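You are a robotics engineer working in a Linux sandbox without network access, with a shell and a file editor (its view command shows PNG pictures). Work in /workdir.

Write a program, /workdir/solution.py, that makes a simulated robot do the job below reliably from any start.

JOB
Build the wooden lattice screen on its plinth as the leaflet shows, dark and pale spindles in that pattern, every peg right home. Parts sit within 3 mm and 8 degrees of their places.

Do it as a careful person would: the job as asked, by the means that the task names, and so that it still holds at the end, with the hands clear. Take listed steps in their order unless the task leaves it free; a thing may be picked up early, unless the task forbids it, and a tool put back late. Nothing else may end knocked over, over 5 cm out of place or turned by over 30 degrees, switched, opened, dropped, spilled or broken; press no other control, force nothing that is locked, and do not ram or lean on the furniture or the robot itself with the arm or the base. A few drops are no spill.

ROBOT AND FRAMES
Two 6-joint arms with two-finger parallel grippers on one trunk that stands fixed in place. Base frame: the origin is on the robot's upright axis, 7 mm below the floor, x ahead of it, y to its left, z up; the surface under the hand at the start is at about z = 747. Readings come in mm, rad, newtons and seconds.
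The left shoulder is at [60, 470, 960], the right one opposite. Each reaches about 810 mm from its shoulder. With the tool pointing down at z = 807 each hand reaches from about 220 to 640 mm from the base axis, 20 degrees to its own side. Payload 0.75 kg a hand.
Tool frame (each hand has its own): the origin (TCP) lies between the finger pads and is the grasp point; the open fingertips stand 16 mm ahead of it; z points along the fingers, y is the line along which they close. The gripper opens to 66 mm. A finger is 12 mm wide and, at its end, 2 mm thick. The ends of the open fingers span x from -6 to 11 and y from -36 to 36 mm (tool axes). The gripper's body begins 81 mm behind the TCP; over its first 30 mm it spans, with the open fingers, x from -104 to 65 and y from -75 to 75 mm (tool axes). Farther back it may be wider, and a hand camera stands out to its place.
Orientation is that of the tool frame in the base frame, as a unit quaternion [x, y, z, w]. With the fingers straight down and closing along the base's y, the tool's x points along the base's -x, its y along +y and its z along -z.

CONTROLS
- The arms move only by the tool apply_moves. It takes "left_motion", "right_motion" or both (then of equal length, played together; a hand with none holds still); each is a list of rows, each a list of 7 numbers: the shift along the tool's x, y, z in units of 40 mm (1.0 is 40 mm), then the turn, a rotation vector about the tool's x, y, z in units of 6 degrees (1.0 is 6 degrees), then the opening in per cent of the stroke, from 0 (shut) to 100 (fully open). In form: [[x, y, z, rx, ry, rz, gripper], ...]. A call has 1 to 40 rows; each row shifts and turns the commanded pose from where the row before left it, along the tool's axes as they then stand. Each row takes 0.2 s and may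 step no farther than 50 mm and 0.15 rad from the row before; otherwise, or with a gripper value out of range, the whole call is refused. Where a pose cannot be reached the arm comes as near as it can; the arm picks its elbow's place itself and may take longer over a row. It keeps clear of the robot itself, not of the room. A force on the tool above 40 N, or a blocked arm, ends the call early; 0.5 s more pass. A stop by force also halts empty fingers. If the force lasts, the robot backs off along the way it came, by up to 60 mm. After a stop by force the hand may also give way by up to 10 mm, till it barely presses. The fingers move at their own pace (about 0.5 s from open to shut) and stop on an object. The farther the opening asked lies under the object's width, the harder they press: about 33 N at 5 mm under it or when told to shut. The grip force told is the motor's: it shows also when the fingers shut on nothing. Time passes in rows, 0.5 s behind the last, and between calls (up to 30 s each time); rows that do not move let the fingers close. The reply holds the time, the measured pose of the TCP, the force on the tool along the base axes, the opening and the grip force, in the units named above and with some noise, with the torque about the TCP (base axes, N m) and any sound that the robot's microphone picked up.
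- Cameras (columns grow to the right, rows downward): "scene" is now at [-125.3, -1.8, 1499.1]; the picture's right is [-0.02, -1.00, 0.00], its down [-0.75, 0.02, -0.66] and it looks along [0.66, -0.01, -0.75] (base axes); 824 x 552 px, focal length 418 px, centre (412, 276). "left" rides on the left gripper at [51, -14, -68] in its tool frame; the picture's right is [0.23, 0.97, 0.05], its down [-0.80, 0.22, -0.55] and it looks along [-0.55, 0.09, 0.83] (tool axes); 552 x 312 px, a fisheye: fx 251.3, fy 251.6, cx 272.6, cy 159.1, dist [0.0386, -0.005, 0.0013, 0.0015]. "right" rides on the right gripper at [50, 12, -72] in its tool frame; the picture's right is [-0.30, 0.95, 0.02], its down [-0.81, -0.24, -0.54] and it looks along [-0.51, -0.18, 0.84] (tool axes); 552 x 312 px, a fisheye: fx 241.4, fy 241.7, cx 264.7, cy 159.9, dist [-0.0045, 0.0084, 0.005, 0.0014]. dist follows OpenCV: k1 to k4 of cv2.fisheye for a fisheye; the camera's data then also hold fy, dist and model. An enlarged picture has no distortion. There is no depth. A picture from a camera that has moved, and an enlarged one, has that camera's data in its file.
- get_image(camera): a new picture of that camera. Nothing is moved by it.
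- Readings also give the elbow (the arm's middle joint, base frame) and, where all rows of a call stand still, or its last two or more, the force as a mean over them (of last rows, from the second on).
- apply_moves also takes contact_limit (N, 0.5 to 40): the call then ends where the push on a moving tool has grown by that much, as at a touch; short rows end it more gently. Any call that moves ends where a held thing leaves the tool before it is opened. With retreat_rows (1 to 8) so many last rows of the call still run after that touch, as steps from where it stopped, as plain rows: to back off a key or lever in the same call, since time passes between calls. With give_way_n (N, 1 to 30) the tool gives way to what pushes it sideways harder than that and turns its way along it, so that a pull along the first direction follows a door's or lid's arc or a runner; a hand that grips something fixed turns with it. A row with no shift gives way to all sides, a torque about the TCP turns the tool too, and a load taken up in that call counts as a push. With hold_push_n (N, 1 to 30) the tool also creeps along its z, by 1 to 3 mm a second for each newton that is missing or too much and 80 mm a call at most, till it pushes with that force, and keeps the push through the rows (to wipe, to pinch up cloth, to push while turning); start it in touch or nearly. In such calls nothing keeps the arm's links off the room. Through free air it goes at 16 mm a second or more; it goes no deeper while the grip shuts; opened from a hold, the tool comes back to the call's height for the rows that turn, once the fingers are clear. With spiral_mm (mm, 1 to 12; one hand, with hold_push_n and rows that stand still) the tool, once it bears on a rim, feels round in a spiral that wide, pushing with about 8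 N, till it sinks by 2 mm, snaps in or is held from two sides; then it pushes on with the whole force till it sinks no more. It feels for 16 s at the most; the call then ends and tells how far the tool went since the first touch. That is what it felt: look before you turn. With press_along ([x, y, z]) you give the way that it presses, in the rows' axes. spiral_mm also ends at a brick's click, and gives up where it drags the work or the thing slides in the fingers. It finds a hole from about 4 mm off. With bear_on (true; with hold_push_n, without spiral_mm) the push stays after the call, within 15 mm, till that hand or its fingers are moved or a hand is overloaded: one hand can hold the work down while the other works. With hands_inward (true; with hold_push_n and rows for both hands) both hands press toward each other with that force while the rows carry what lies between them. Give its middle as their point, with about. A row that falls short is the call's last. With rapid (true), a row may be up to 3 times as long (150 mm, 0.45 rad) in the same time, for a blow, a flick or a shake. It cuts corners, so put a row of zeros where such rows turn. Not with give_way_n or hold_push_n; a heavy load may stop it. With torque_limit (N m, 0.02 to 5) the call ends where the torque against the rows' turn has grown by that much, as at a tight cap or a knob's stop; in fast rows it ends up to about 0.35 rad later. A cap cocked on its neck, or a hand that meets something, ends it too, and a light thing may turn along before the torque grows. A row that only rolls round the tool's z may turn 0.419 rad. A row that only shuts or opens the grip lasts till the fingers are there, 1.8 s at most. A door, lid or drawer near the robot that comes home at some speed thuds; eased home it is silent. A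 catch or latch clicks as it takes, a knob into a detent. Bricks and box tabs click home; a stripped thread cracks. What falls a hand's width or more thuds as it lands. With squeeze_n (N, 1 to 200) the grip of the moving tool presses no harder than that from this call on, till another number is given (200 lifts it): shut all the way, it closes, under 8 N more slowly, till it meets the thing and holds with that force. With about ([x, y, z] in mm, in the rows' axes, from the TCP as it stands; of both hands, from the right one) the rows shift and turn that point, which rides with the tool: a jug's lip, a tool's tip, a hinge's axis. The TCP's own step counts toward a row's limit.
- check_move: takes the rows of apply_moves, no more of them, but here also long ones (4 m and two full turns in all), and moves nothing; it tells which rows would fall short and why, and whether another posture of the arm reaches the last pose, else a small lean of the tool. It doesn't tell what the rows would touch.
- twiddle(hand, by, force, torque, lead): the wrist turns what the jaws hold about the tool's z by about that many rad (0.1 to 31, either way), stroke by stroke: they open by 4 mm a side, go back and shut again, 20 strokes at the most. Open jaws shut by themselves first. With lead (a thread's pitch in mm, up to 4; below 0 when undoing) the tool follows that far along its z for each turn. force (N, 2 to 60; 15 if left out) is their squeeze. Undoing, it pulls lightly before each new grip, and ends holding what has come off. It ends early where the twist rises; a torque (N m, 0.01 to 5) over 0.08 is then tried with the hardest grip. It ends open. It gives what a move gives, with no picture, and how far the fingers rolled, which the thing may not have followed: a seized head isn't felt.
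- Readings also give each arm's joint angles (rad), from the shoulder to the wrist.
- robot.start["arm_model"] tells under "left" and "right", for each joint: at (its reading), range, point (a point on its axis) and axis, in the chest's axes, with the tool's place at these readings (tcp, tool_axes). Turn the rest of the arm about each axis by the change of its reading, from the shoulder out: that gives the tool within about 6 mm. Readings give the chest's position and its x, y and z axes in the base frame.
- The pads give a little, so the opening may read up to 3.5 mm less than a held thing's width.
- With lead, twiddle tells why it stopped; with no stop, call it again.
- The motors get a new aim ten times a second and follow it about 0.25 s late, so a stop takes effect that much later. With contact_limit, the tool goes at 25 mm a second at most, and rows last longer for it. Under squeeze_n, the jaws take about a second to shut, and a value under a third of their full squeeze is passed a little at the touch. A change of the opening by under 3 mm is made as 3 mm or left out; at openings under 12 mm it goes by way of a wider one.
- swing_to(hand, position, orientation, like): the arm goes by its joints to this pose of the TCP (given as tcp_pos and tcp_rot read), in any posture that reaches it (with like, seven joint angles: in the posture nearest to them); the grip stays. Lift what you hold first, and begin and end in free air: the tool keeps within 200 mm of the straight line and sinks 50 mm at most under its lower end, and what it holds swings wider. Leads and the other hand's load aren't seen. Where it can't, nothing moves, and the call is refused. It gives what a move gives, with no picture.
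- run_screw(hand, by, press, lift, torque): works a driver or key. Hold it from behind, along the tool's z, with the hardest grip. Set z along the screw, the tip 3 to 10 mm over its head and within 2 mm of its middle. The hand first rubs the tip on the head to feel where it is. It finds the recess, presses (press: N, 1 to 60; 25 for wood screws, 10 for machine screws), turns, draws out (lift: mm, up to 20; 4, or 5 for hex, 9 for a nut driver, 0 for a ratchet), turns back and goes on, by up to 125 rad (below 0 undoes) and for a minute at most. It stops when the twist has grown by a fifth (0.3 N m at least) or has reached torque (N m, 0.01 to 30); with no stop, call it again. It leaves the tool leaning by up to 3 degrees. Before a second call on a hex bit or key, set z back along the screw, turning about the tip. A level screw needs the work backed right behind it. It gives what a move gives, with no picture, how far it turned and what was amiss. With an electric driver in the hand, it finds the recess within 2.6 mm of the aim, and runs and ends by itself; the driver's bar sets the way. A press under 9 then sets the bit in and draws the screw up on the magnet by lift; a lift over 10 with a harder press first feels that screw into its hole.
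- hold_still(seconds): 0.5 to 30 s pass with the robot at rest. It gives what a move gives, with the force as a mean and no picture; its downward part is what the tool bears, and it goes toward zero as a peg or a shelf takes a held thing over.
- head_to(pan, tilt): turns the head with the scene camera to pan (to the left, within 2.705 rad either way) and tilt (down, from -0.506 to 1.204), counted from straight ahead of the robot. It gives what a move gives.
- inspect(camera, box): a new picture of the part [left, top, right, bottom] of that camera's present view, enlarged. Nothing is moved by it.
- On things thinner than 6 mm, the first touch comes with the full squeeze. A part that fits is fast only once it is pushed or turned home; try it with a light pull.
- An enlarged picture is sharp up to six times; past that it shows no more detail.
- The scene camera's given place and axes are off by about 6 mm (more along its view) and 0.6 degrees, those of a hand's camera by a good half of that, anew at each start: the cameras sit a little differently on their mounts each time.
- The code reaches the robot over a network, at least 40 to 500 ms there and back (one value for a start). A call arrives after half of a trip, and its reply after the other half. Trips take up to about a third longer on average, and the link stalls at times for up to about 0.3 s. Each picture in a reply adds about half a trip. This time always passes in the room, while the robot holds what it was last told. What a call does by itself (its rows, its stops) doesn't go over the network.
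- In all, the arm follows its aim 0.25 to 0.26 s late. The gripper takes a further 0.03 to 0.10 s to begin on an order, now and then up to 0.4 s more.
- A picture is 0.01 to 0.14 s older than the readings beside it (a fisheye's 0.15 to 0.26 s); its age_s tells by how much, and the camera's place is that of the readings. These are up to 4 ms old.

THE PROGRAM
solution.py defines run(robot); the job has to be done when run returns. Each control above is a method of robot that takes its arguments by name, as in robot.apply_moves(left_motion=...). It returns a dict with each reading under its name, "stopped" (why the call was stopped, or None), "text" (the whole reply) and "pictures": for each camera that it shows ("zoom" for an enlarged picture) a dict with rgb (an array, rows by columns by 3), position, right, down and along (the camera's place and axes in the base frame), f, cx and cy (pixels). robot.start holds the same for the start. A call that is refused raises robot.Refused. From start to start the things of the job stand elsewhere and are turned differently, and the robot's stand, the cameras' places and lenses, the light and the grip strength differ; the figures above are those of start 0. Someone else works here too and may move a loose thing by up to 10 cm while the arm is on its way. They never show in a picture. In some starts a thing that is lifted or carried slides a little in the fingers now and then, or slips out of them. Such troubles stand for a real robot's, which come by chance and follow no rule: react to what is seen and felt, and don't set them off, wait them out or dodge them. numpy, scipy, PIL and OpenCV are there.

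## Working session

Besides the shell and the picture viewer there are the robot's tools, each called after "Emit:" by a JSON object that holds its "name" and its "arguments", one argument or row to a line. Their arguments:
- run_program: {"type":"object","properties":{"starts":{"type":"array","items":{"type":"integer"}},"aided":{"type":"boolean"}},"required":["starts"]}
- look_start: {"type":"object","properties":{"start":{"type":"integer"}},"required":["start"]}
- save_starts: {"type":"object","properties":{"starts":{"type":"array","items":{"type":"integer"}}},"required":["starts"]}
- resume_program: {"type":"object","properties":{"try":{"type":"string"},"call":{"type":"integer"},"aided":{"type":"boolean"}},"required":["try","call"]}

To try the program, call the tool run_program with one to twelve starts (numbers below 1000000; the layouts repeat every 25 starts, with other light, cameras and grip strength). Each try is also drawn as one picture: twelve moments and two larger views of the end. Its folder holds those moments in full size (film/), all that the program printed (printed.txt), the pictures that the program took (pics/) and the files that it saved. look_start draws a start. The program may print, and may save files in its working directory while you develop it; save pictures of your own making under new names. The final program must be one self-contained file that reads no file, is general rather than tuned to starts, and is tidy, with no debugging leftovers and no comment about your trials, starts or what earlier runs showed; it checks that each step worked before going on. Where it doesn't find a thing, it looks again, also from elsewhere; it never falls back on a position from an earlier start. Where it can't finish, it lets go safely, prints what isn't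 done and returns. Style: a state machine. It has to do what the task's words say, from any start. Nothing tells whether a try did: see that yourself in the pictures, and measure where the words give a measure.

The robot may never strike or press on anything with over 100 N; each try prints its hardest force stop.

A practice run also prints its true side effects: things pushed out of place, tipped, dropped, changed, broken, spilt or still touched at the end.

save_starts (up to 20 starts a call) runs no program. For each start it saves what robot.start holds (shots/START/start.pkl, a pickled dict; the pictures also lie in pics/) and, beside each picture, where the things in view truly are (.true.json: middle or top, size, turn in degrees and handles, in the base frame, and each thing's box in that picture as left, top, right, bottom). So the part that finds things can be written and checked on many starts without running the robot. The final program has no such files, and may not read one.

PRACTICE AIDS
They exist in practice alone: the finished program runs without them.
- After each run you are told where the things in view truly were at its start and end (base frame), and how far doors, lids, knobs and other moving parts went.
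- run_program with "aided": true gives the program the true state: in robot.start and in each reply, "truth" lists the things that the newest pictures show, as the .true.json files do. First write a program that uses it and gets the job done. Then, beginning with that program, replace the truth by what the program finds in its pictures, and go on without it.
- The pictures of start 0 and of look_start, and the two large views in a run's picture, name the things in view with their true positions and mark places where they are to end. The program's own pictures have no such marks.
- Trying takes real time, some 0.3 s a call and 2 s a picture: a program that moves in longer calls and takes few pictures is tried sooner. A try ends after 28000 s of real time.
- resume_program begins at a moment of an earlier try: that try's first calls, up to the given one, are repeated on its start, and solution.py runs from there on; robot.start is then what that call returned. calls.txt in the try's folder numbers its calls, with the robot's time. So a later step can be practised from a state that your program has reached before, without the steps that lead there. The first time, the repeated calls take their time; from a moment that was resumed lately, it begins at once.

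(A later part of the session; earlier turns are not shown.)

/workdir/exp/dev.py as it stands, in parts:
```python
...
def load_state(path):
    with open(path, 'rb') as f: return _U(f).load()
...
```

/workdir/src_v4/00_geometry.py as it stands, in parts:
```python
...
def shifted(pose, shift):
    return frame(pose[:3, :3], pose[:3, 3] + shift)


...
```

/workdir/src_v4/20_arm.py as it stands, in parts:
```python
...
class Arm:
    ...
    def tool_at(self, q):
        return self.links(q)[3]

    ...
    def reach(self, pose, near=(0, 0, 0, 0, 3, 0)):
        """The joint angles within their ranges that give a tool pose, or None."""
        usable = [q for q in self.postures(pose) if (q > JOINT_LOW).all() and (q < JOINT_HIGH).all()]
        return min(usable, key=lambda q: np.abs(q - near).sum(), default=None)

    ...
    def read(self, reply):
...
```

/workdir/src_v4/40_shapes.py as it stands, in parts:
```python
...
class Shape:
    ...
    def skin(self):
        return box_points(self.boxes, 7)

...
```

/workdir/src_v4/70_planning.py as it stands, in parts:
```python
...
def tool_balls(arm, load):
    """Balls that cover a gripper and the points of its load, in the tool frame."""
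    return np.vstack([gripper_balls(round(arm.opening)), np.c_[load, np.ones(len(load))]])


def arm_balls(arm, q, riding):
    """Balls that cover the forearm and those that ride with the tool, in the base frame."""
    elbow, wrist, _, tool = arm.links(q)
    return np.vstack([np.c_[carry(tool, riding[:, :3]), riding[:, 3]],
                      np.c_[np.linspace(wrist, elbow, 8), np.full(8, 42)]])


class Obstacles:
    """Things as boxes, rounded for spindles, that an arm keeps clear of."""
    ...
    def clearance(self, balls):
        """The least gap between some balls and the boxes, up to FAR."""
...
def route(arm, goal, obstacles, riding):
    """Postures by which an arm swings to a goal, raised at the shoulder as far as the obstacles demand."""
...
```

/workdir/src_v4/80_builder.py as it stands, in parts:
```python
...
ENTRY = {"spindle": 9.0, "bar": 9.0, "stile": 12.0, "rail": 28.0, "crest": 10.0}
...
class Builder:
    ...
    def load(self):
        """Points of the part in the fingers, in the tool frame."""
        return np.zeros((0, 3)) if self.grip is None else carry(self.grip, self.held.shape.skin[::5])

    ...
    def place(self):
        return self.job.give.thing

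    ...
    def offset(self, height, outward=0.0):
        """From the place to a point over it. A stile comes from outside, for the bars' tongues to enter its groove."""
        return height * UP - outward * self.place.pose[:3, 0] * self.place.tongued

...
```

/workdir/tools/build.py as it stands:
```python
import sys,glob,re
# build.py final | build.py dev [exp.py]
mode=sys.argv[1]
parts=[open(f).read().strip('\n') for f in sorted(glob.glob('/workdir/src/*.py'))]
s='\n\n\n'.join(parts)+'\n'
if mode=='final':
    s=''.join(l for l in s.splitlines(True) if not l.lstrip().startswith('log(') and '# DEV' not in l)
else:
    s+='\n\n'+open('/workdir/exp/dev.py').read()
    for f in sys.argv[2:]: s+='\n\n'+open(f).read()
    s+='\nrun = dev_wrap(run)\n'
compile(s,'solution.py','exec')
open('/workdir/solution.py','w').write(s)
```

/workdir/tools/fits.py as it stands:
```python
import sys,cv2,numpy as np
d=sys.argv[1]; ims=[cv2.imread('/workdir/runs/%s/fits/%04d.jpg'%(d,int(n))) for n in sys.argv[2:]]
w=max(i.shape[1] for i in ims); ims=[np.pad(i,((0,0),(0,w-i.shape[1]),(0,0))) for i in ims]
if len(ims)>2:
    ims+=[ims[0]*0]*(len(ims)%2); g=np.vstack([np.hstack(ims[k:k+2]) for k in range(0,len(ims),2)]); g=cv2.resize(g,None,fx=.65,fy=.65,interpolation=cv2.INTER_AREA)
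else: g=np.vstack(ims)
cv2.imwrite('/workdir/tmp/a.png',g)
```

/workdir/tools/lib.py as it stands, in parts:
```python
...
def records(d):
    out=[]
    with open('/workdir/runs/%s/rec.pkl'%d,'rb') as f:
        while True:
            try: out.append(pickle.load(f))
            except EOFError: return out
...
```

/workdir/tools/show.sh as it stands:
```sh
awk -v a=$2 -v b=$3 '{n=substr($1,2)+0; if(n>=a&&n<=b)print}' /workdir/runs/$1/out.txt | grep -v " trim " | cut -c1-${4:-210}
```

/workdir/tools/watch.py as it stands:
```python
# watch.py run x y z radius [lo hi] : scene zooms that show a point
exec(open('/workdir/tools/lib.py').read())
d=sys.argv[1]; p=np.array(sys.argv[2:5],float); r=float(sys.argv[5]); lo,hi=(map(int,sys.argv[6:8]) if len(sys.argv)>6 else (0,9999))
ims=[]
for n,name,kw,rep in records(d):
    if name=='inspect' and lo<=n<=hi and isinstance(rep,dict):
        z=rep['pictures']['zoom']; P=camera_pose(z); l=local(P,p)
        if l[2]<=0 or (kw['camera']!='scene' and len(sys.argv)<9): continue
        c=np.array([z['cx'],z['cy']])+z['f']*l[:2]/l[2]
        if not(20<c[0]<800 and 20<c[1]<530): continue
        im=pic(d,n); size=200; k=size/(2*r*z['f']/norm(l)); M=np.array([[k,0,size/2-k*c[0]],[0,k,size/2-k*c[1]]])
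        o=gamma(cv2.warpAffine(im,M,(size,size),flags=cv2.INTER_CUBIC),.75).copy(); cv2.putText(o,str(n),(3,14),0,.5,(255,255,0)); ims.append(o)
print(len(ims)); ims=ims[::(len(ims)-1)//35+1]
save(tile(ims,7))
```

View /workdir/tmp/a.png

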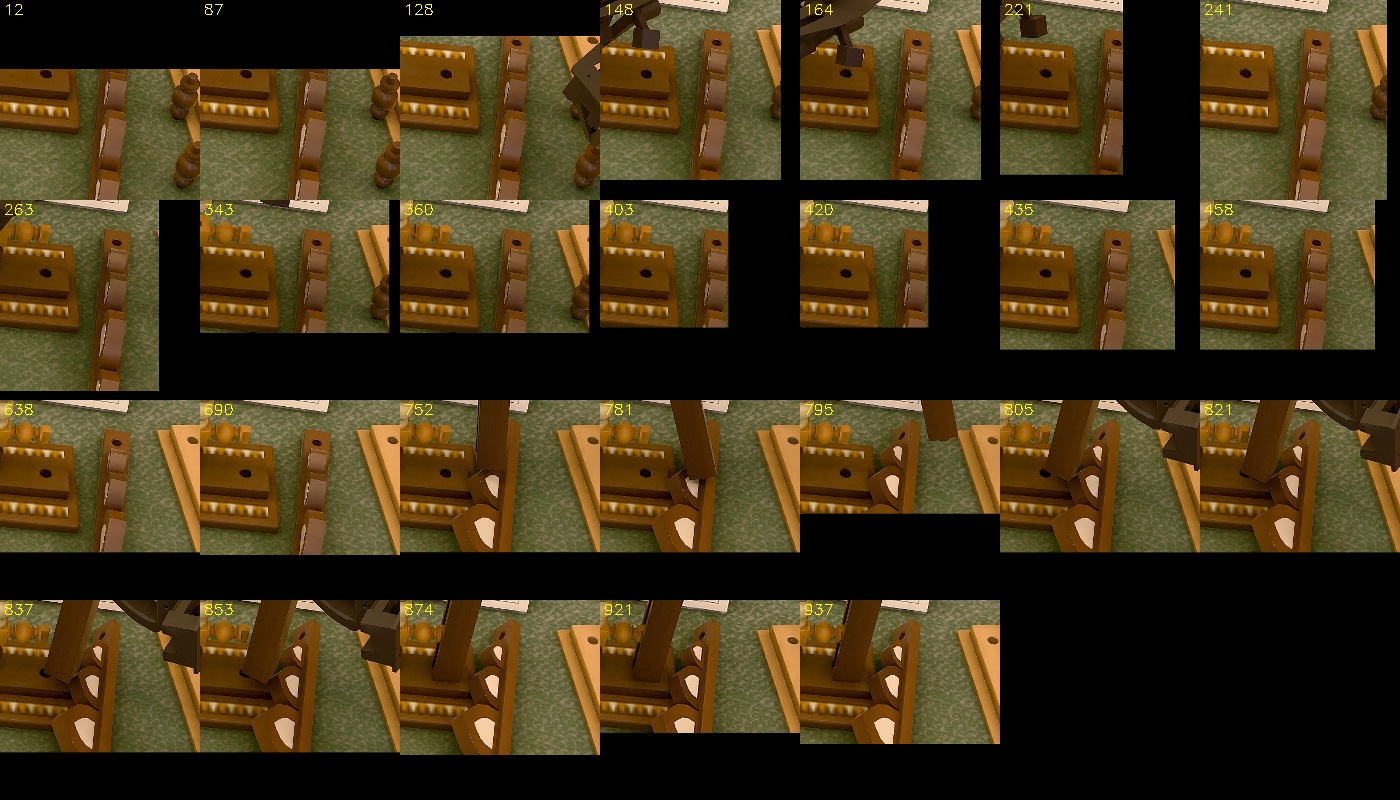

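```bash
cd /workdir && sh tools/show.sh 025_start28 734 812 170; ls runs/025_start28/st | tr '\n' ' '; cat > tmp/t1.py <<'E'
exec(open('/workdir/tools/lib.py').read())
b,n=load_state('/workdir/runs/%s/st/%s.pkl'%tuple(sys.argv[1:3])); print(n)
arm=b.arm; give,place=b.job.give,b.job.give.thing
over = arm.reach(shifted(give.tool, b.offset(ENTRY[place.kind] + 16, 20)), give.joints)
print(arm.joints, over)
ob=Obstacles(b.bench.things); riding=tool_balls(arm,b.load)
r=route(arm,over,ob,riding); q0=arm.joints
for q1 in r:
    print('leg',q1)
    for q in np.linspace(q0,q1,12):
        balls=arm_balls(arm,q,riding); cl=[(Obstacles([t]).clearance(balls),str(t)) for t in b.bench.things]
        P=arm.tool_at(q)@b.grip
        print(round(float(ob.clearance(balls)),1),min(cl)[1],P[:3,3],P[:3,2])
    q0=q1
E
```

```text
[734 892s]     absent stile 0.27 0.8
[734 892s]     absent rail 0.17 0.82
[734 892s]     absent crest 0.25 0.86
[734 892s]     review stile 0.77 0.88 [-0.19  0.22 -0.03 -0.07  0.08 -0.03]
[734 892s]     review pale spindle 0.77 0.93 [-0.53 -0.16 -0.11 -0.59 -0.17 -0.11]
[734 892s]     review pale spindle 0.75 0.93 [-0.65 -0.17 -0.09 -0.65 -0.04 -0.09]
[734 892s]     review dark spindle 0.68 0.93 [-0.63  0.02 -0.15 -0.5  -0.12 -0.15]
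[734 892s]     review dark spindle 0.78 0.93 [-0.98 -0.45 -0.21 -0.66 -0.57 -0.21]
[734 892s] JOB 16 stile right cost 0.8 ((0, 0, 142), -36, 180, 0.0, 0) from [ 377.91 -435.51  846.43] to [ 528.05 -236.71  852.64]  [ 0.47  0.18  2.03 -0.59  1.29 -0.86] 
[734 892s] route 2 2.0
[740 898s]   refit [(101, 0.8), (91, 0.76)] [ 0.16 -0.05 -0.17 -0.03 -0.09 -0.45] err [-0.1  -0.1  -0.03]
[743 902s]   at part [-0.39 -0.75  0.14 -0.   -0.26 -0.02]
[744 903s]   shut 22.7 23.541892210870902
[745 905s] route 2 4.0
[750 910s]   gauge [(92, 0.64), (48, 0.58), (136, 0.78), (68, 0.79)] shift [-0.24 -0.26 -0.1 ] err [ 0.69  0.18 -0.54 -0.03  0.03 -0.02] part [ 1.52 -0.14 -0.85  0.39 -5.
[751 912s]   brought [ -1.34 -10.92  18.77] now [ -1.2  -14.9   19.2   -0.12 -13.64  19.2 ] out [0.91 0.42]
[754 914s]   gauge [(91, 0.64), (68, 0.49), (138, 0.36), (67, 0.32)] shift [ 0.07 -0.02  0.09] err [ 0.62  0.15 -0.4  -0.04 -0.05 -0.01] part [ 1.37  0.13  1.4   0.06 -2.
[757 916s]   gauge [(91, 0.64), (69, 0.5), (137, 0.76), (66, 0.74)] shift [-0.09 -0.02  0.01] err [ 0.52  0.05 -0.15  0.04 -0.   -0.03] part [ 0.86 -0.15  0.03 -0.93 -8.4
[761 922s]   gauge [(88, 0.65), (41, 0.63), (106, 0.42), (69, 0.44)] shift [ 0.13 -0.05 -0.09] err [ 0.88  0.64 -0.08 -0.01 -0.02 -0.08] part [ 0.84 -0.14  1.11 -0.16 -3.
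[762 922s]   sway [-0.17 -0.37 -0.62] 0.7076053867042602
[769 934s]   turned [-1.74  0.28] [ 2.77  5.64 -3.33]
[770 934s]   sway [-0.25 -0.34 -0.62] 0.7087094096448077
[778 942s]   trimmed [ 0.41 -1.34 -0.79  0.19  0.13  0.08]
[778 942s]   brought [-0.18 -0.47 14.77] now [-0.58  0.88 15.56 -1.02  1.55 15.56] out [0.89 0.45]
[779 944s]   brought [-0.26 -0.76  6.77] now [-1.83 -0.55  6.25 -0.75 -1.2   6.25] out [0.9  0.45]
[780 945s]   brought [-0.  -0.  -0.5] now [-1.51  3.34  2.7  -0.72  1.95  2.69] out [0.89 0.45]
[783 947s]   gauge [(79, 0.62), (69, 0.44), (117, 0.32), (71, 0.33)] shift [0.35 0.35 0.31] err [ 1.65  0.14  1.62 -0.04  0.11 -0.05] part [ 1.07  0.3  -0.33 -0.08  2.66 
[786 948s]   gauge [(80, 0.61), (69, 0.48), (109, 0.5), (69, 0.4)] shift [-0.18  0.04 -0.12] err [ 0.78  0.9   0.99 -0.07  0.06  0.04] part [ -0.22   0.47  -0.81  -0.84 -
[786 948s]   inserted [ -5.87 -43.01  10.08   1.12  15.46   1.04]
[787 950s] AGAIN 1
[790 952s]   gauge [(100, 0.64), (52, 0.51), (109, 0.82), (69, 0.71)] shift [-0.19 -0.16 -0.06] err [ 0.43  0.13  0.83 -0.01  0.05  0.04] part [ 0.46 -0.09 -0.88  1.53 -2
[795 957s]   held [np.float64(0.79)] [0.39 0.59 1.   0.1  0.06 0.61]
[795 957s] REDIRECT [ 527.9  -236.84  852.64] 0.5033372594969899
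[795 957s] route 1 0.0
[799 961s]   gauge [(93, 0.64), (45, 0.5), (142, 0.8), (69, 0.61)] shift [0.1  0.03 0.2 ] err [ 1.13 -0.88 -0.25  0.1  -0.04 -0.19] part [ 0.71 -0.13  0.44  0.03 -0.02  0
[800 963s]   brought [ -1.28 -10.93  18.77] now [ -1.97 -10.58  17.78  -1.39 -11.01  17.78] out [0.9  0.43]
[803 964s]   gauge [(88, 0.63), (51, 0.6), (142, 0.78), (69, 0.69)] shift [ 0.04 -0.    0.  ] err [ 1.53 -0.67  0.64  0.07 -0.01 -0.16] part [-1.22  0.15  0.22 -0.05  0.2
[807 970s]   gauge [(81, 0.61), (22, 0.76), (105, 0.83), (69, 0.76)] shift [-0.07 -0.17 -0.28] err [ 1.63 -0.63  0.33  0.09 -0.01 -0.  ] part [-0.24 -0.11 -0.21  0.26  0.
[808 970s]   sway [-0.17 -0.24 -0.62] 0.7097496723970732
[810 979s]   turned [0.74 0.13] [-0.45 -1.03 -0.86]
[811 979s]   sway [-3.92  2.32  0.08] 0.6701751416416553
[812 982s] AGAIN 3
100.pkl 1002.pkl 102.pkl 1036.pkl 1070.pkl 1104.pkl 1138.pkl 1172.pkl 122.pkl 133.pkl 135.pkl 151.pkl 171.pkl 181.pkl 183.pkl 202.pkl 213.pkl 216.pkl 241.pkl 250.pkl 252.pkl 273.pkl 282.pkl 285.pkl 306.pkl 316.pkl 329.pkl 340.pkl 342.pkl 360.pkl 370.pkl 372.pkl 390.pkl 400.pkl 402.pkl 423.pkl 432.pkl 434.pkl 461.pkl 470.pkl 472.pkl 493.pkl 504.pkl 517.pkl 528.pkl 530.pkl 548.pkl 559.pkl 572.pkl 583.pkl 585.pkl 604.pkl 619.pkl 631.pkl 656.pkl 665.pkl 667.pkl 690.pkl 700.pkl 703.pkl 734.pkl 745.pkl 747.pkl 787.pkl 795.pkl 796.pkl 812.pkl 828.pkl 844.pkl 874.pkl 883.pkl 897.pkl 90.pkl 907.pkl 909.pkl 937.pkl 942.pkl 967.pkl 
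```

```bash
cd /workdir && python3 tmp/t1.py 025_start28 745; sh tools/show.sh 025_start28 812 874 170 | grep -E "sway|turned|AGAIN|inserted"; python3 tools/fits.py 025_start28 750 761
```

```text
carry
[ 0.47  0.11  1.96 -0.57  1.41 -0.93] [0.19 0.43 1.51 0.68 1.1  1.6 ]
 route 2 4.0
leg [ 0.47 -0.16  1.96 -0.57  1.41 -0.93]
32.0 bar [ 377.09 -437.07  800.57] [0.01 0.01 1.  ]
32.0 bar [ 380.5  -435.34  807.93] [-0.01 -0.01  1.  ]
32.0 bar [ 383.75 -433.69  815.37] [-0.04 -0.02  1.  ]
32.0 bar [ 386.83 -432.13  822.91] [-0.06 -0.03  1.  ]
32.0 bar [ 389.75 -430.65  830.52] [-0.08 -0.04  1.  ]
32.0 bar [ 392.5  -429.26  838.22] [-0.1  -0.05  0.99]
32.0 bar [ 395.08 -427.95  845.98] [-0.12 -0.06  0.99]
32.0 bar [ 397.49 -426.72  853.82] [-0.15 -0.07  0.99]
32.0 bar [ 399.73 -425.59  861.72] [-0.17 -0.08  0.98]
32.0 bar [ 401.79 -424.54  869.68] [-0.19 -0.09  0.98]
32.0 bar [ 403.68 -423.59  877.69] [-0.21 -0.1   0.97]
32.0 bar [ 405.4  -422.72  885.76] [-0.23 -0.11  0.97]
leg [0.19 0.43 1.51 0.68 1.1  1.6 ]
32.0 bar [ 405.4  -422.72  885.76] [-0.23 -0.11  0.97]
32.0 bar [ 425.16 -394.2   874.99] [-0.33 -0.19  0.92]
32.0 bar [ 445.54 -371.09  866.69] [-0.43 -0.22  0.88]
32.0 bar [ 465.29 -353.46  859.46] [-0.51 -0.2   0.84]
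32.0 bar [ 483.16 -340.66  852.11] [-0.57 -0.15  0.81]
32.0 bar [ 498.06 -331.41  843.86] [-0.59 -0.08  0.8 ]
32.0 bar [ 509.3  -323.99  834.42] [-0.58  0.01  0.82]
32.0 bar [ 516.72 -316.47  824.06] [-0.52  0.08  0.85]
27.9 crest [ 520.75 -307.05  813.58] [-0.42  0.13  0.9 ]
17.9 crest [ 522.47 -294.3   804.18] [-0.29  0.13  0.95]
14.2 crest [ 523.45 -277.45  797.28] [-0.15  0.09  0.98]
13.2 bar [ 525.64 -256.56  794.32] [-0.  0.  1.]
[812 982s] AGAIN 3
[824 992s]   sway [-0.83  0.47 -0.45] 0.7112951674354069
[826 1001s]   turned [-0.23  0.83] [ 0.   -0.36 -0.33]
[827 1001s]   sway [-4.89  2.59  0.21] 0.6838682441538079
[828 1003s] AGAIN 4
[840 1014s]   sway [-1.62  0.79 -0.42] 0.7146150309802874
[842 1023s]   turned [-0.01 -0.08] [ 0.42 -0.89 -0.01]
[843 1023s]   sway [-5.7   4.06  0.31] 0.6451638421293475
[844 1025s] AGAIN 5
[856 1036s]   sway [-1.39  1.02 -0.49] 0.7097265494597789
[858 1045s]   turned [-0.22  0.14] [-0.44 -0.98 -0.73]
[859 1045s]   sway [-1.42  0.62 -0.55] 0.7056511181259942
[866 1053s]   inserted [ 0.41  0.08 -0.26  0.7  -0.45 -0.26]
```

View /workdir/tmp/a.png

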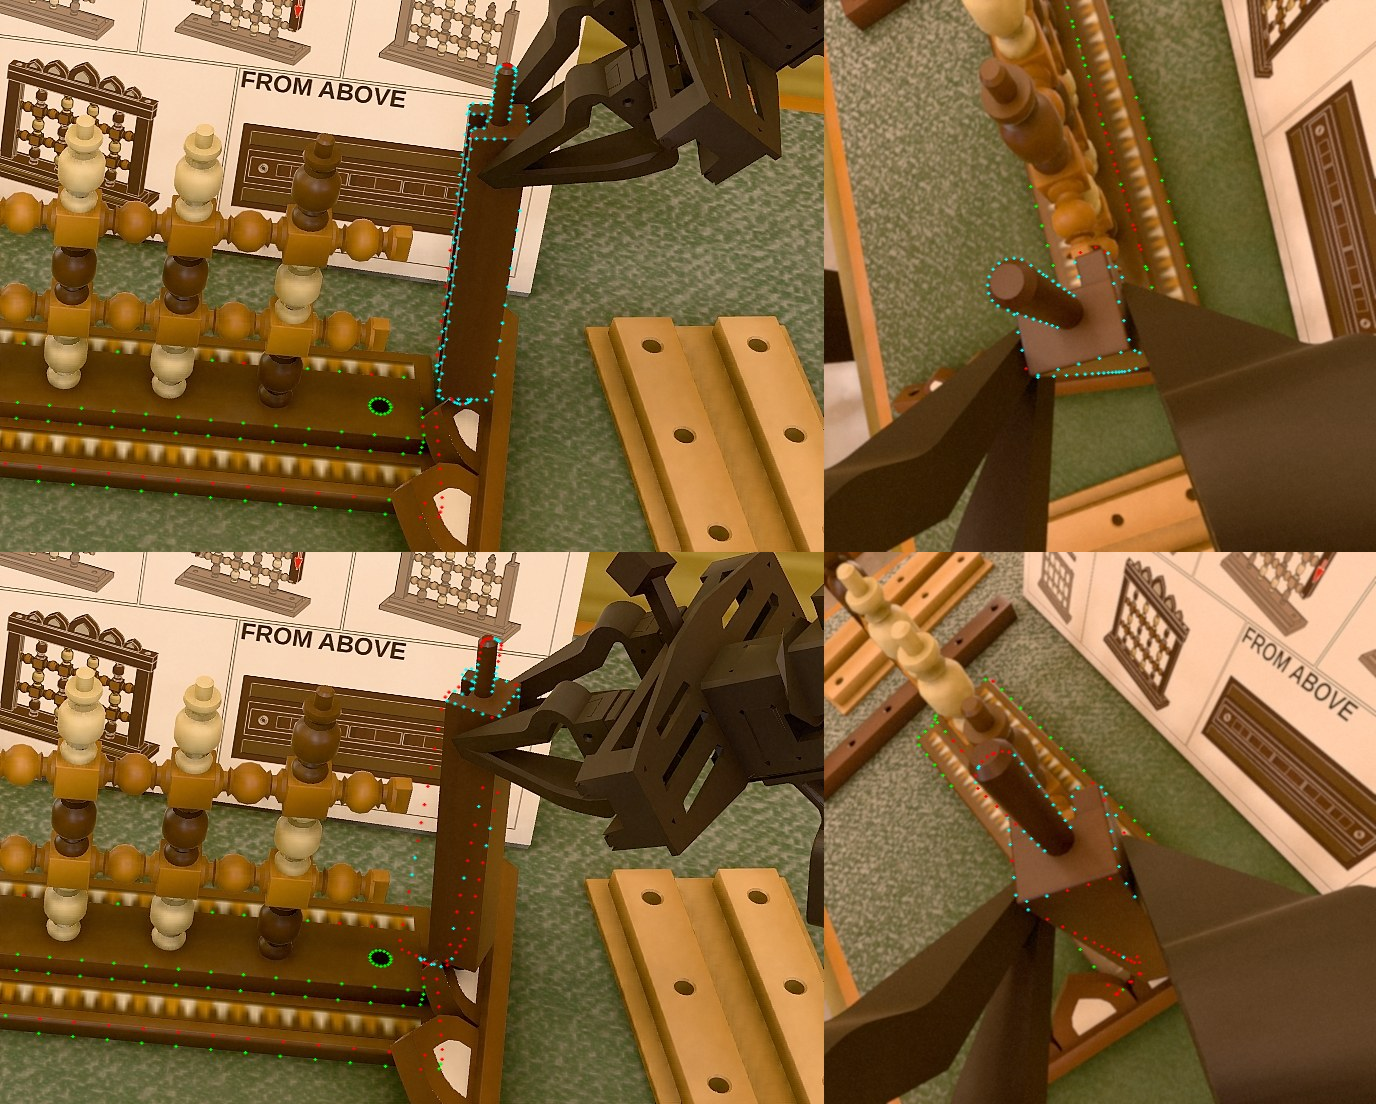

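```bash
cd /workdir && cat src/40_shapes.py
```

```text
# ---------------------------------------------------------------- the shapes of the parts

COLUMNS = np.array([-78.0, -26.0, 26.0, 78.0])
POSTS = np.array([-130.0, 130.0])
SPINDLE_PROFILE = [(4.4, 10.4), (7.05, 9.05), (9.5, 5.4), (10.9, 6.8), (12, 4.6), (13.9, 4.6), (15.4, 7.4),
                   (17.7, 8.35), (20, 7.8), (20.01, 3.9), (27.75, 3.9), (29, 2.65), (29.01, 0)]
ARCHES = [(0, 31, 40), (56, 24, 28), (-56, 24, 28), (98, 16, 17), (-98, 16, 17)]
CHAMFER = 1.05
STILE_HOLE = np.array([100.0, 27.0, 17.0])


def carry_planes(pose, planes):
    """Planes (normal and offset) given in a frame, in that frame's parent."""
    normals = planes[..., :3] @ pose[:3, :3].T
    return np.concatenate([normals, planes[..., 3:] + normals @ pose[:3, 3:]], -1)


def box_planes(pose, boxes, margin=0.0):
    """Boxes (middle and half size, in a frame) as the six planes of each: normal and offset, in the parent."""
    normals = np.vstack([pose[:3, :3].T, -pose[:3, :3].T])
    offsets = carry(pose, boxes[:, :3]) @ normals.T + np.tile(boxes[:, 3:], 2) + margin
    return np.concatenate([np.broadcast_to(normals, (len(boxes), 6, 3)), offsets[..., None]], -1)


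def finger_planes(tool, opening, margin):
    """The two wedge-shaped fingers and their roots, each as six planes."""
    wedges = []
    for side in (-1, 1):
        normals = unit([(0, -side, -0.1), (0, side, 0.41), (1, 0, 0.2), (-1, 0, 0.42), (0, 0, 1), (0, 0, -1)])
        y = side * opening / 2
        points = np.array([(0, y, 17), (0, y + 1.5 * side, 17), (8, 0, 17), (-0.5, 0, 17), (0, 0, 17), (0, 0, -45)])
        normals = normals @ tool[:3, :3].T
        wedges.append(np.c_[normals, (normals * carry(tool, points)).sum(1) + margin])
    roots = np.array([(0, side * (opening / 2 + 16), -52, 29, 10, 11) for side in (-1, 1)])
    return np.vstack([wedges, box_planes(tool, roots, margin)])


def heights_over(points, solids):
    """How far each point lies outside each of the six planes of each solid."""
    planes = np.float32(solids).reshape(-1, 4)
    return (planes[:, :3] @ np.float32(points).T - planes[:, 3:]).reshape(len(solids), 6, len(points))


def hidden(points, eye, solids):
    """Which points the eye cannot see for the solids."""
    heights = heights_over(points, solids)
    rate = heights_over(eye[None], solids) - heights + 1e-9
    crossing = -heights / rate
    return (np.where(rate < 0, crossing, 0).max(1) < np.where(rate > 0, crossing, 1).min(1)).any(0)


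def gaps(points, solids):
    """About how far each point lies outside each solid."""
    return heights_over(points, solids).max(1)


def box_points(boxes, spacing):
    """Points spread over the faces of boxes."""
    points = []
    for box in boxes:
        steps = (np.linspace(-1, 1, int(2 * half / spacing) + 2) for half in box[3:])
        grid = np.array(list(itertools.product(*steps)))
        points.append(box[:3] + box[3:] * grid[np.abs(grid).max(1) == 1])
    return np.vstack(points)


def strokes(corners, spacing):
    """Points and tangents along a chain of straight lines."""
    rows = []
    for start, end in zip(np.array(corners, float), np.array(corners[1:], float)):
        count = int(np.clip(np.sqrt(norm(end - start) * 20) / spacing, 1, 40))
        rows += [np.r_[start + (end - start) * (k + 0.5) / count, unit(end - start)] for k in range(count)]
    return np.array(rows)


class Turned:
    """A body turned about z, given by pairs of height and radius from the bottom up."""

    def __init__(self, profile):
        self.profile = profile
        self.flanks = strokes(profile, 2.6)
        slopes, rings = unit(np.diff(profile, axis=0)), []
        for corner, before, after in zip(profile[1:], slopes, slopes[1:]):
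            bend = before[1] * after[0] - before[0] * after[1]
            if bend > 0:
                angles = np.linspace(0, 2 * np.pi, int(8 + 3 * corner[1]), endpoint=False)
                rings += [(*corner, angle, bend, *before, *after) for angle in angles]
        self.rings = np.array(rings)

    def contour(self, eye):
        """Points and tangents of the outline and of the sharp rims."""
        far, bearing = norm(eye[:2]) + 1e-6, heading(eye)
        z, r, dz, dr = self.flanks.T
        cosine = (r + dr * (eye[2] - z) / np.maximum(dz, 1e-6)) / far
        rows = []
        for angle in bearing + np.arccos(np.clip(cosine, -1, 1)) * [[-1], [1]]:
            c, s = np.cos(angle), np.sin(angle)
            rows.append(np.array([r * c, r * s, z, dr * c, dr * s, dz]).T[np.abs(cosine) < 1])
        z, r, angle, bend = self.rings[:, :4].T
        before, after = (dz * (far * np.cos(angle) - r) > dr * (eye[2] - z)
                         for dz, dr in (self.rings[:, 4:6].T, self.rings[:, 6:].T))
        c, s = np.cos(bearing + angle), np.sin(bearing + angle)
        rows.append(np.array([r * c, r * s, z, -s, c, 0 * c]).T[np.where(bend > 0.9, before | after, before ^ after)])
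        return np.vstack(rows)

    def hides(self, points, eye):
        march = points[:, None] + unit(eye - points)[:, None] * 0.7 * 1.21 ** np.arange(22)[:, None]
        radii = np.interp(march[..., 2], *self.profile.T, left=0, right=0)
        return (np.hypot(march[..., 0], march[..., 1]) < radii - 0.15).any(1)


class Shape:
    """A part's form at a scale: boxes that hold it, sharp edges, holes from above and turned sections."""

    def __init__(self, scale):
        self.scale = scale
        self.blocks = np.zeros((0, 6))
        self.boxes = np.zeros((0, 6))
        self.edges = np.zeros((0, 6))
        self.holes = np.zeros((0, 4))
        self.turned = []

    def add_box(self, middle, half):
        self.boxes = np.vstack([self.boxes, self.scale * np.r_[middle, half]])

    def add_edges(self, corners):
        self.edges = np.vstack([self.edges, strokes(self.scale * np.array(corners), 4.0)])

    def add_block(self, middle, half):
        self.add_box(middle, half)
        self.blocks = np.vstack([self.blocks, self.boxes[-1]])
        for axis, a, b in itertools.product(range(3), (-1, 1), (-1, 1)):
            self.add_edges([middle + np.roll([end, a, b], axis) * half for end in (-1, 1)])

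    def add_holes(self, xs, y, z, radius):
        self.holes = np.vstack([self.holes, [self.scale * np.array([x, y, z, radius]) for x in xs]])

    def add_turned(self, profile):
        self.turned.append(Turned(self.scale * np.array(profile, float)))

    def skin(self):
        return box_points(self.boxes, 7)

    def aspects(self):
        """Short outlines as seen from afar, at every ten degrees from z toward x."""
        outlines = [np.hstack(self.outline(about_y(np.radians(angle))[:, 2] * 500)) for angle in range(0, 91, 10)]
        return np.array([rows[np.linspace(0, len(rows) - 1, 48).astype(int)] for rows in outlines])

    def rims(self, eye):
        """The outline of the dark of each hole."""
        angles = np.arange(16) * np.pi / 8
        out = np.c_[np.cos(angles), np.sin(angles), 0 * angles]
        rims = self.holes[:, None, :3] + self.holes[:, None, 3:] * out
        facing = ((eye - rims) * (UP - out)).sum(-1, keepdims=True) > 0
        rims = rims + CHAMFER * self.scale * np.where(facing, -UP, out)
        rows = np.concatenate([rims, np.broadcast_to(np.cross(UP, out), rims.shape)], -1)
        return rows[unit(eye - self.holes[:, :3])[:, 2] > 0.3].reshape(-1, 6)

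    def outline(self, eye):
        """Points and tangents of the edges that show from an eye, all in the part's frame."""
        rows = np.vstack([self.edges, *(body.contour(eye) for body in self.turned)])
        rows = np.vstack([rows[~hidden(rows[:, :3], eye, box_planes(frame(), self.blocks, -0.15))], self.rims(eye)])
        for body in self.turned:
            rows = rows[~body.hides(rows[:, :3], eye)]
        return rows[:, :3], rows[:, 3:]


def make_shapes(scale):
    """The shapes of the kit. Long parts lie along their x, with the origin in the middle of the underside."""
    shapes = {kind: Shape(scale) for kind in ("plinth", "spindle", "bar", "stile", "rail", "crest", "rack")}
    plinth, spindle, bar, stile, rail, crest, rack = shapes.values()

    plinth.add_block((0, 0, 6), (159.5, 49.5, 5.5))
    plinth.add_block((0, 0, 18), (150, 20, 6))
    plinth.add_holes(COLUMNS, 0, 24, 4.25)
    plinth.add_holes(POSTS, 0, 24, 5.15)

    spindle.add_turned([(-z, r) for z, r in SPINDLE_PROFILE[::-1]] + SPINDLE_PROFILE)
    for half in ((10, 10, 8), (8, 8, 20), (3.9, 3.9, 29)):
        spindle.add_box((0, 0, 0), half)

    for x in COLUMNS:
        bar.add_block((x, 0, 10), (10, 10, 10))
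    for x in (-120.25, 120.25):
        bar.add_block((x, 0, 10), (3.75, 3.75, 8))
    bar.add_holes(COLUMNS, 0, 20, 4.2)
    bar.add_box((0, 0, 10), (116, 8.5, 8.5))
    bar.blocks = np.vstack([bar.blocks, bar.boxes[-1]])

    stile.add_block((-3.5, 0, 80), (8.5, 12, 80))
    for y in (-8.4, 8.4):
        stile.add_block((8.5, y, 80), (3.5, 3.6, 80))
    joint = (np.abs(stile.edges[:, 0] - 5 * scale) < 0.01) & (np.abs(stile.edges[:, 1]) > 4 * scale)
    stile.edges = stile.edges[~joint]
    stile.add_turned([(160, 3.9), (186.75, 3.9), (188, 2.65), (188.01, 0)])
    stile.add_turned([(-12.01, 0), (-12, 3.6), (-10.75, 4.85), (0, 4.85)])
    stile.add_box((0, 0, 88), (4.5, 4.5, 100))

    rail.add_block((0, 0, 9), (146, 12, 9))
    rail.add_holes([*COLUMNS, *POSTS], 0, 18, 4.25)

    crest.add_block((0, 0, 5), (146, 12, 5))
    crest.add_holes(POSTS, 0, 10, 4.25)
    for x, half, height in ARCHES:
        crest.add_box((x, 0, 10 + height / 2), (half, 7, height / 2))
        crest.blocks = np.vstack([crest.blocks, scale * np.array([x, 0, 10, 0.8 * half, 7, 0.55 * height])])
        arch = [(1, 0), (0.95, 0.3), (0.78, 0.58), (0.47, 0.82), (0, 1)]
        for y, side in itertools.product((-7, 7), (-1, 1)):
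            crest.add_edges([(x + side * half * u, y, 10 + height * v) for u, v in arch])

    rack.add_block((0, 0, 2.25), (125, 52, 2.25))
    for y in (-27, 27):
        rack.add_block((0, y, 10.5), (120, 15, 6))
        rack.add_holes((-100, -40, 20), y, 16.5, 4.25)
    return shapes
```

```bash
cd /workdir
cat > exp/b1.py <<'E'
def run(robot):
    d,n,k=open('/workdir/tmp/k.txt').read().split(); n=int(n); k=int(k)
    recs=[]
    with open('/workdir/runs/%s/rec.pkl'%d,'rb') as f:
        while True:
            try: recs.append(pickle.load(f))
            except EOFError: break
    calls={r[0]:r for r in recs if isinstance(r[3],dict)}
    kw={a:b[:k] for a,b in calls[n][2].items()}
    r=robot.apply_moves(**kw); print(k,[l for l in r['text'].split('\n') if 'heard' in l])
    robot.inspect(**calls[n+1][2])
    r=robot.hold_still(seconds=1); print([l for l in r['text'].split('\n') if 'heard' in l])
E
python3 tools/build.py dev exp/b1.py; echo "025_start38 609 13" > tmp/k.txt; sed -n 605,612p runs/025_start38/calls.txt | cut -c1-150;  sed -n 595,600p runs/025_start43/calls.txt | cut -c1-150; python3 - <<'E'
exec(open('/workdir/tools/lib.py').read())
for d,N in (('025_start38',609),('025_start43',598)):
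  for n,name,kw,r in records(d):
    if n==N: print(d,name,[ (k,len(v)) for k,v in kw.items()]); print((np.array(list(kw.values())[0])*[40,40,40,6,6,6,1])[:,:6])
E
```

```text
605 836.6 s hold_still
606 837.0 s inspect
607 837.5 s inspect
608 839.2 s apply_moves
609 844.8 s apply_moves
610 845.2 s inspect
611 848.1 s apply_moves
612 849.1 s apply_moves
595 667.8 s inspect
596 668.1 s inspect
597 669.8 s apply_moves
598 675.2 s apply_moves
599 675.2 s inspect
600 677.5 s apply_moves
025_start38 apply_moves [('right_motion', 24)]
[[-1.    0.44  0.05  0.05  0.14  0.04]
 [-0.77  2.27  1.18  0.21 -0.3   0.22]
 [ 0.56  1.26  0.71  0.01  0.01 -0.02]
 [ 0.48  1.43  0.62 -0.    0.01 -0.  ]
 [ 0.48  1.43  0.62 -0.    0.01 -0.  ]
 [ 0.08  1.13  0.17  1.74  0.06 -1.71]
 [ 0.18  0.94  0.27  1.75  0.07 -1.47]
 [ 0.18  0.93  0.27  1.75  0.07 -1.47]
 [ 0.18  0.93  0.27  1.75  0.07 -1.48]
 [ 0.19  0.93  0.26  1.75  0.07 -1.48]
 [ 0.19  0.92  0.26  1.75  0.07 -1.48]
 [ 0.19  0.92  0.26  1.75  0.08 -1.48]
 [ 0.37  0.41  0.07  0.52  0.57 -0.11]
 [-0.22  0.33  0.07  0.54  0.41 -0.23]
 [-0.35  0.65  0.3   0.52 -0.29  0.7 ]
 [ 0.14  0.87  0.18  0.48 -0.12  0.57]
 [ 0.13  0.87  0.18  0.48 -0.12  0.57]
 [ 0.12  0.86  0.19  0.48 -0.12  0.58]
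 [ 0.11  0.86  0.19  0.48 -0.12  0.58]
 [ 0.1   0.86  0.2   0.48 -0.12  0.58]
 [ 1.51 -2.42  1.44  0.67 -0.17 -1.99]
 [ 0.56 -1.27  0.41  0.54 -0.19 -1.6 ]
 [ 0.59 -1.25  0.43  0.54 -0.21 -1.6 ]
 [ 0.62 -1.23  0.45  0.54 -0.23 -1.59]]
025_start43 apply_moves [('left_motion', 24)]
[[ 3.06  2.95 -4.7   0.53  0.21  0.38]
 [ 1.38  0.97  0.17  0.07  0.05  0.21]
 [ 0.72  1.43  0.29  0.03 -0.   -0.14]
 [ 0.61  1.42  0.51 -0.    0.   -0.  ]
 [ 0.61  1.42  0.51 -0.    0.   -0.  ]
 [ 0.32  0.82  0.32  1.36  0.08 -1.9 ]
 [ 0.23  0.84  0.32  1.35  0.06 -1.84]
 [ 0.23  0.84  0.31  1.35  0.06 -1.84]
 [ 0.23  0.84  0.3   1.35  0.05 -1.84]
 [ 0.23  0.84  0.29  1.35  0.05 -1.84]
 [ 0.23  0.84  0.29  1.35  0.05 -1.84]
 [ 0.24  0.84  0.28  1.35  0.05 -1.84]
 [-0.86 -0.45 -0.39  0.57  0.42 -0.23]
 [-0.09  0.37  0.18  0.46  0.42 -0.34]
 [ 0.34  1.64  0.71  0.5  -0.29  0.71]
 [ 0.17  0.84  0.18  0.6  -0.14  0.44]
 [ 0.17  0.84  0.19  0.6  -0.14  0.44]
 [ 0.17  0.85  0.2   0.6  -0.14  0.44]
 [ 0.16  0.85  0.2   0.6  -0.14  0.44]
 [ 0.16  0.85  0.21  0.6  -0.14  0.44]
 [-0.99 -3.96  4.98 -0.28 -0.45 -2.18]
 [ 0.53 -1.28  0.22  0.14 -0.21 -1.67]
 [ 0.56 -1.27  0.24  0.14 -0.24 -1.67]
 [ 0.59 -1.24  0.25  0.14 -0.26 -1.67]]
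```

Emit:
{"name": "resume_program", "arguments": {
  "try": "025_start38",
  "call": 608,
  "aided": true
}}

```text
start 38: the program ran to its end; ended at 844 s after 3 calls; force stops 0; side effects: ls stile1 is still touched; picture: runs/026_start38/film.png
truly, at the start (base frame, mm): screen plinth middle [496.0, -4.0, 762.0], turned -82.0 degrees; grooved stile middle [403.0, 259.0, 856.0], turned -119.0 degrees; grooved stile middle [384.0, -377.0, 856.0], turned -86.0 degrees; dark spindle middle [583.0, -363.0, 787.0], turned 94.0 degrees; pale spindle middle [464.0, -371.0, 787.0], turned 171.0 degrees; pale spindle middle [456.0, 359.0, 779.0], turned 173.0 degrees; dark spindle middle [450.0, -431.0, 779.0], turned 102.0 degrees; turned bar middle [334.0, -68.0, 760.0], turned 90.0 degrees; pale spindle middle [548.0, -341.0, 784.0], turned 102.0 degrees; dark spindle middle [601.0, 281.0, 787.0], turned -159.0 degrees; dark spindle middle [454.0, -276.0, 779.0], turned -109.0 degrees; pale spindle middle [612.0, 238.0, 779.0], turned -128.0 degrees; turned bar middle [393.0, -13.0, 760.0], turned 91.0 degrees; dark spindle middle [595.0, 334.0, 787.0], turned -168.0 degrees; pale spindle middle [550.0, 304.0, 784.0], turned -113.0 degrees; pale spindle middle [585.0, -415.0, 779.0], turned -145.0 degrees
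truly, at the end (base frame, mm): screen plinth middle [496.0, -4.0, 762.0], turned -82.0 degrees; grooved stile middle [478.0, 124.0, 863.0], turned -82.0 degrees; grooved stile middle [516.0, -137.0, 880.0], turned 87.0 degrees; dark spindle middle [508.0, -81.0, 794.0], turned 151.0 degrees; pale spindle middle [511.0, -81.0, 854.0], turned 99.0 degrees; pale spindle middle [486.0, 73.0, 854.0], turned -158.0 degrees; dark spindle middle [502.0, -30.0, 854.0], turned -105.0 degrees; turned bar middle [498.0, -4.0, 824.0], turned 99.0 degrees; pale spindle middle [500.0, -30.0, 794.0], turned 30.0 degrees; dark spindle middle [494.0, 21.0, 854.0], turned 170.0 degrees; dark spindle middle [487.0, 73.0, 913.0], turned 159.0 degrees; pale spindle middle [504.0, -29.0, 913.0], turned -89.0 degrees; turned bar middle [499.0, -4.0, 884.0], turned 99.0 degrees; dark spindle middle [485.0, 73.0, 794.0], turned 150.0 degrees; pale spindle middle [576.0, 141.0, 761.0], turned -23.0 degrees; pale spindle middle [493.0, 21.0, 794.0], turned -137.0 degrees
13 []
[]
```

```bash
cd /workdir && echo "025_start38 609 8" > tmp/k.txt
```

```text
(no output)
```

Emit:
{"name": "resume_program", "arguments": {
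  "try": "025_start38",
  "call": 608,
  "aided": true
}}

```text
start 38: the program ran to its end; ended at 843 s after 3 calls; force stops 0; side effects: ls stile1 is still touched; picture: runs/027_start38/film.png
truly, at the start (base frame, mm): screen plinth middle [496.0, -4.0, 762.0], turned -82.0 degrees; grooved stile middle [403.0, 259.0, 856.0], turned -119.0 degrees; grooved stile middle [384.0, -377.0, 856.0], turned -86.0 degrees; dark spindle middle [583.0, -363.0, 787.0], turned 94.0 degrees; pale spindle middle [464.0, -371.0, 787.0], turned 171.0 degrees; pale spindle middle [456.0, 359.0, 779.0], turned 173.0 degrees; dark spindle middle [450.0, -431.0, 779.0], turned 102.0 degrees; turned bar middle [334.0, -68.0, 760.0], turned 90.0 degrees; pale spindle middle [548.0, -341.0, 784.0], turned 102.0 degrees; dark spindle middle [601.0, 281.0, 787.0], turned -159.0 degrees; dark spindle middle [454.0, -276.0, 779.0], turned -109.0 degrees; pale spindle middle [612.0, 238.0, 779.0], turned -128.0 degrees; turned bar middle [393.0, -13.0, 760.0], turned 91.0 degrees; dark spindle middle [595.0, 334.0, 787.0], turned -168.0 degrees; pale spindle middle [550.0, 304.0, 784.0], turned -113.0 degrees; pale spindle middle [585.0, -415.0, 779.0], turned -145.0 degrees
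truly, at the end (base frame, mm): screen plinth middle [496.0, -4.0, 762.0], turned -82.0 degrees; grooved stile middle [478.0, 124.0, 863.0], turned -82.0 degrees; grooved stile middle [513.0, -138.0, 880.0], turned 77.0 degrees; dark spindle middle [508.0, -81.0, 794.0], turned 151.0 degrees; pale spindle middle [510.0, -81.0, 854.0], turned 99.0 degrees; pale spindle middle [486.0, 72.0, 854.0], turned -158.0 degrees; dark spindle middle [502.0, -30.0, 854.0], turned -105.0 degrees; turned bar middle [497.0, -4.0, 824.0], turned 99.0 degrees; pale spindle middle [500.0, -30.0, 794.0], turned 30.0 degrees; dark spindle middle [494.0, 21.0, 854.0], turned 170.0 degrees; dark spindle middle [487.0, 73.0, 913.0], turned 159.0 degrees; pale spindle middle [503.0, -30.0, 913.0], turned -89.0 degrees; turned bar middle [499.0, -4.0, 884.0], turned 99.0 degrees; dark spindle middle [485.0, 72.0, 794.0], turned 150.0 degrees; pale spindle middle [576.0, 141.0, 761.0], turned -23.0 degrees; pale spindle middle [493.0, 21.0, 794.0], turned -137.0 degrees
8 []
[]
```

```bash
cd /workdir && echo "025_start38 609 4" > tmp/k.txt
```

```text
(no output)
```

Emit:
{"name": "resume_program", "arguments": {
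  "try": "025_start38",
  "call": 608,
  "aided": true
}}

```text
start 38: the program ran to its end; ended at 842 s after 3 calls; force stops 0; side effects: ls stile1 is still touched; picture: runs/028_start38/film.png
truly, at the start (base frame, mm): screen plinth middle [496.0, -4.0, 762.0], turned -82.0 degrees; grooved stile middle [403.0, 259.0, 856.0], turned -119.0 degrees; grooved stile middle [384.0, -377.0, 856.0], turned -86.0 degrees; dark spindle middle [583.0, -363.0, 787.0], turned 94.0 degrees; pale spindle middle [464.0, -371.0, 787.0], turned 171.0 degrees; pale spindle middle [456.0, 359.0, 779.0], turned 173.0 degrees; dark spindle middle [450.0, -431.0, 779.0], turned 102.0 degrees; turned bar middle [334.0, -68.0, 760.0], turned 90.0 degrees; pale spindle middle [548.0, -341.0, 784.0], turned 102.0 degrees; dark spindle middle [601.0, 281.0, 787.0], turned -159.0 degrees; dark spindle middle [454.0, -276.0, 779.0], turned -109.0 degrees; pale spindle middle [612.0, 238.0, 779.0], turned -128.0 degrees; turned bar middle [393.0, -13.0, 760.0], turned 91.0 degrees; dark spindle middle [595.0, 334.0, 787.0], turned -168.0 degrees; pale spindle middle [550.0, 304.0, 784.0], turned -113.0 degrees; pale spindle middle [585.0, -415.0, 779.0], turned -145.0 degrees
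truly, at the end (base frame, mm): screen plinth middle [496.0, -4.0, 762.0], turned -82.0 degrees; grooved stile middle [478.0, 124.0, 863.0], turned -82.0 degrees; grooved stile middle [509.0, -139.0, 881.0], turned 71.0 degrees; dark spindle middle [507.0, -81.0, 794.0], turned 151.0 degrees; pale spindle middle [508.0, -82.0, 853.0], turned 98.0 degrees; pale spindle middle [485.0, 72.0, 853.0], turned -159.0 degrees; dark spindle middle [500.0, -30.0, 853.0], turned -106.0 degrees; turned bar middle [496.0, -5.0, 824.0], turned 98.0 degrees; pale spindle middle [500.0, -30.0, 794.0], turned 30.0 degrees; dark spindle middle [493.0, 21.0, 853.0], turned 169.0 degrees; dark spindle middle [485.0, 72.0, 913.0], turned 158.0 degrees; pale spindle middle [500.0, -30.0, 913.0], turned -90.0 degrees; turned bar middle [496.0, -5.0, 883.0], turned 98.0 degrees; dark spindle middle [485.0, 72.0, 794.0], turned 149.0 degrees; pale spindle middle [576.0, 141.0, 761.0], turned -23.0 degrees; pale spindle middle [493.0, 21.0, 794.0], turned -137.0 degrees
4 []
[]
```

```bash
cd /workdir && echo "025_start38 609 1" > tmp/k.txt; cat runs/028_start38/out.txt; python3 - <<'E'
exec(open('/workdir/tools/lib.py').read())
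for n,name,kw,r in records('028_start38'):
    print(n,name,r.get('clock'),[l for l in r['text'].split('\n') if 'heard' in l],[(t['name'][:4],t['centre'],t.get('turn')) for t in r.get('truth',[]) if t['centre'][2]>870 or t['centre'][2]<770])
E
```

```text
[3 842s] real 19 s, cpu 0 s
0 start 838.3 [] [('scre', [496.0, -4.0, 762.0], None), ('groo', [505.0, -140.0, 879.0], None), ('dark', [485.0, 72.0, 913.0], None), ('pale', [500.0, -30.0, 913.0], None), ('turn', [496.0, -5.0, 883.0], None), ('pale', [576.0, 141.0, 761.0], None)]
1 apply_moves 839.9 [] [('scre', [496.0, -4.0, 762.0], None), ('groo', [509.0, -139.0, 881.0], None), ('dark', [485.0, 72.0, 913.0], None), ('pale', [500.0, -30.0, 913.0], None), ('turn', [497.0, -5.0, 883.0], None), ('pale', [576.0, 141.0, 761.0], None)]
2 inspect None [] [('scre', [496.0, -4.0, 762.0], None), ('groo', [509.0, -139.0, 881.0], None), ('dark', [485.0, 72.0, 913.0], None), ('pale', [500.0, -30.0, 913.0], None), ('turn', [497.0, -5.0, 883.0], None), ('pale', [576.0, 141.0, 761.0], None)]
3 hold_still 842.1 [] [('scre', [496.0, -4.0, 762.0], None), ('groo', [509.0, -139.0, 881.0], None), ('dark', [485.0, 72.0, 913.0], None), ('pale', [500.0, -30.0, 913.0], None), ('turn', [496.0, -5.0, 883.0], None), ('pale', [576.0, 141.0, 761.0], None)]
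```

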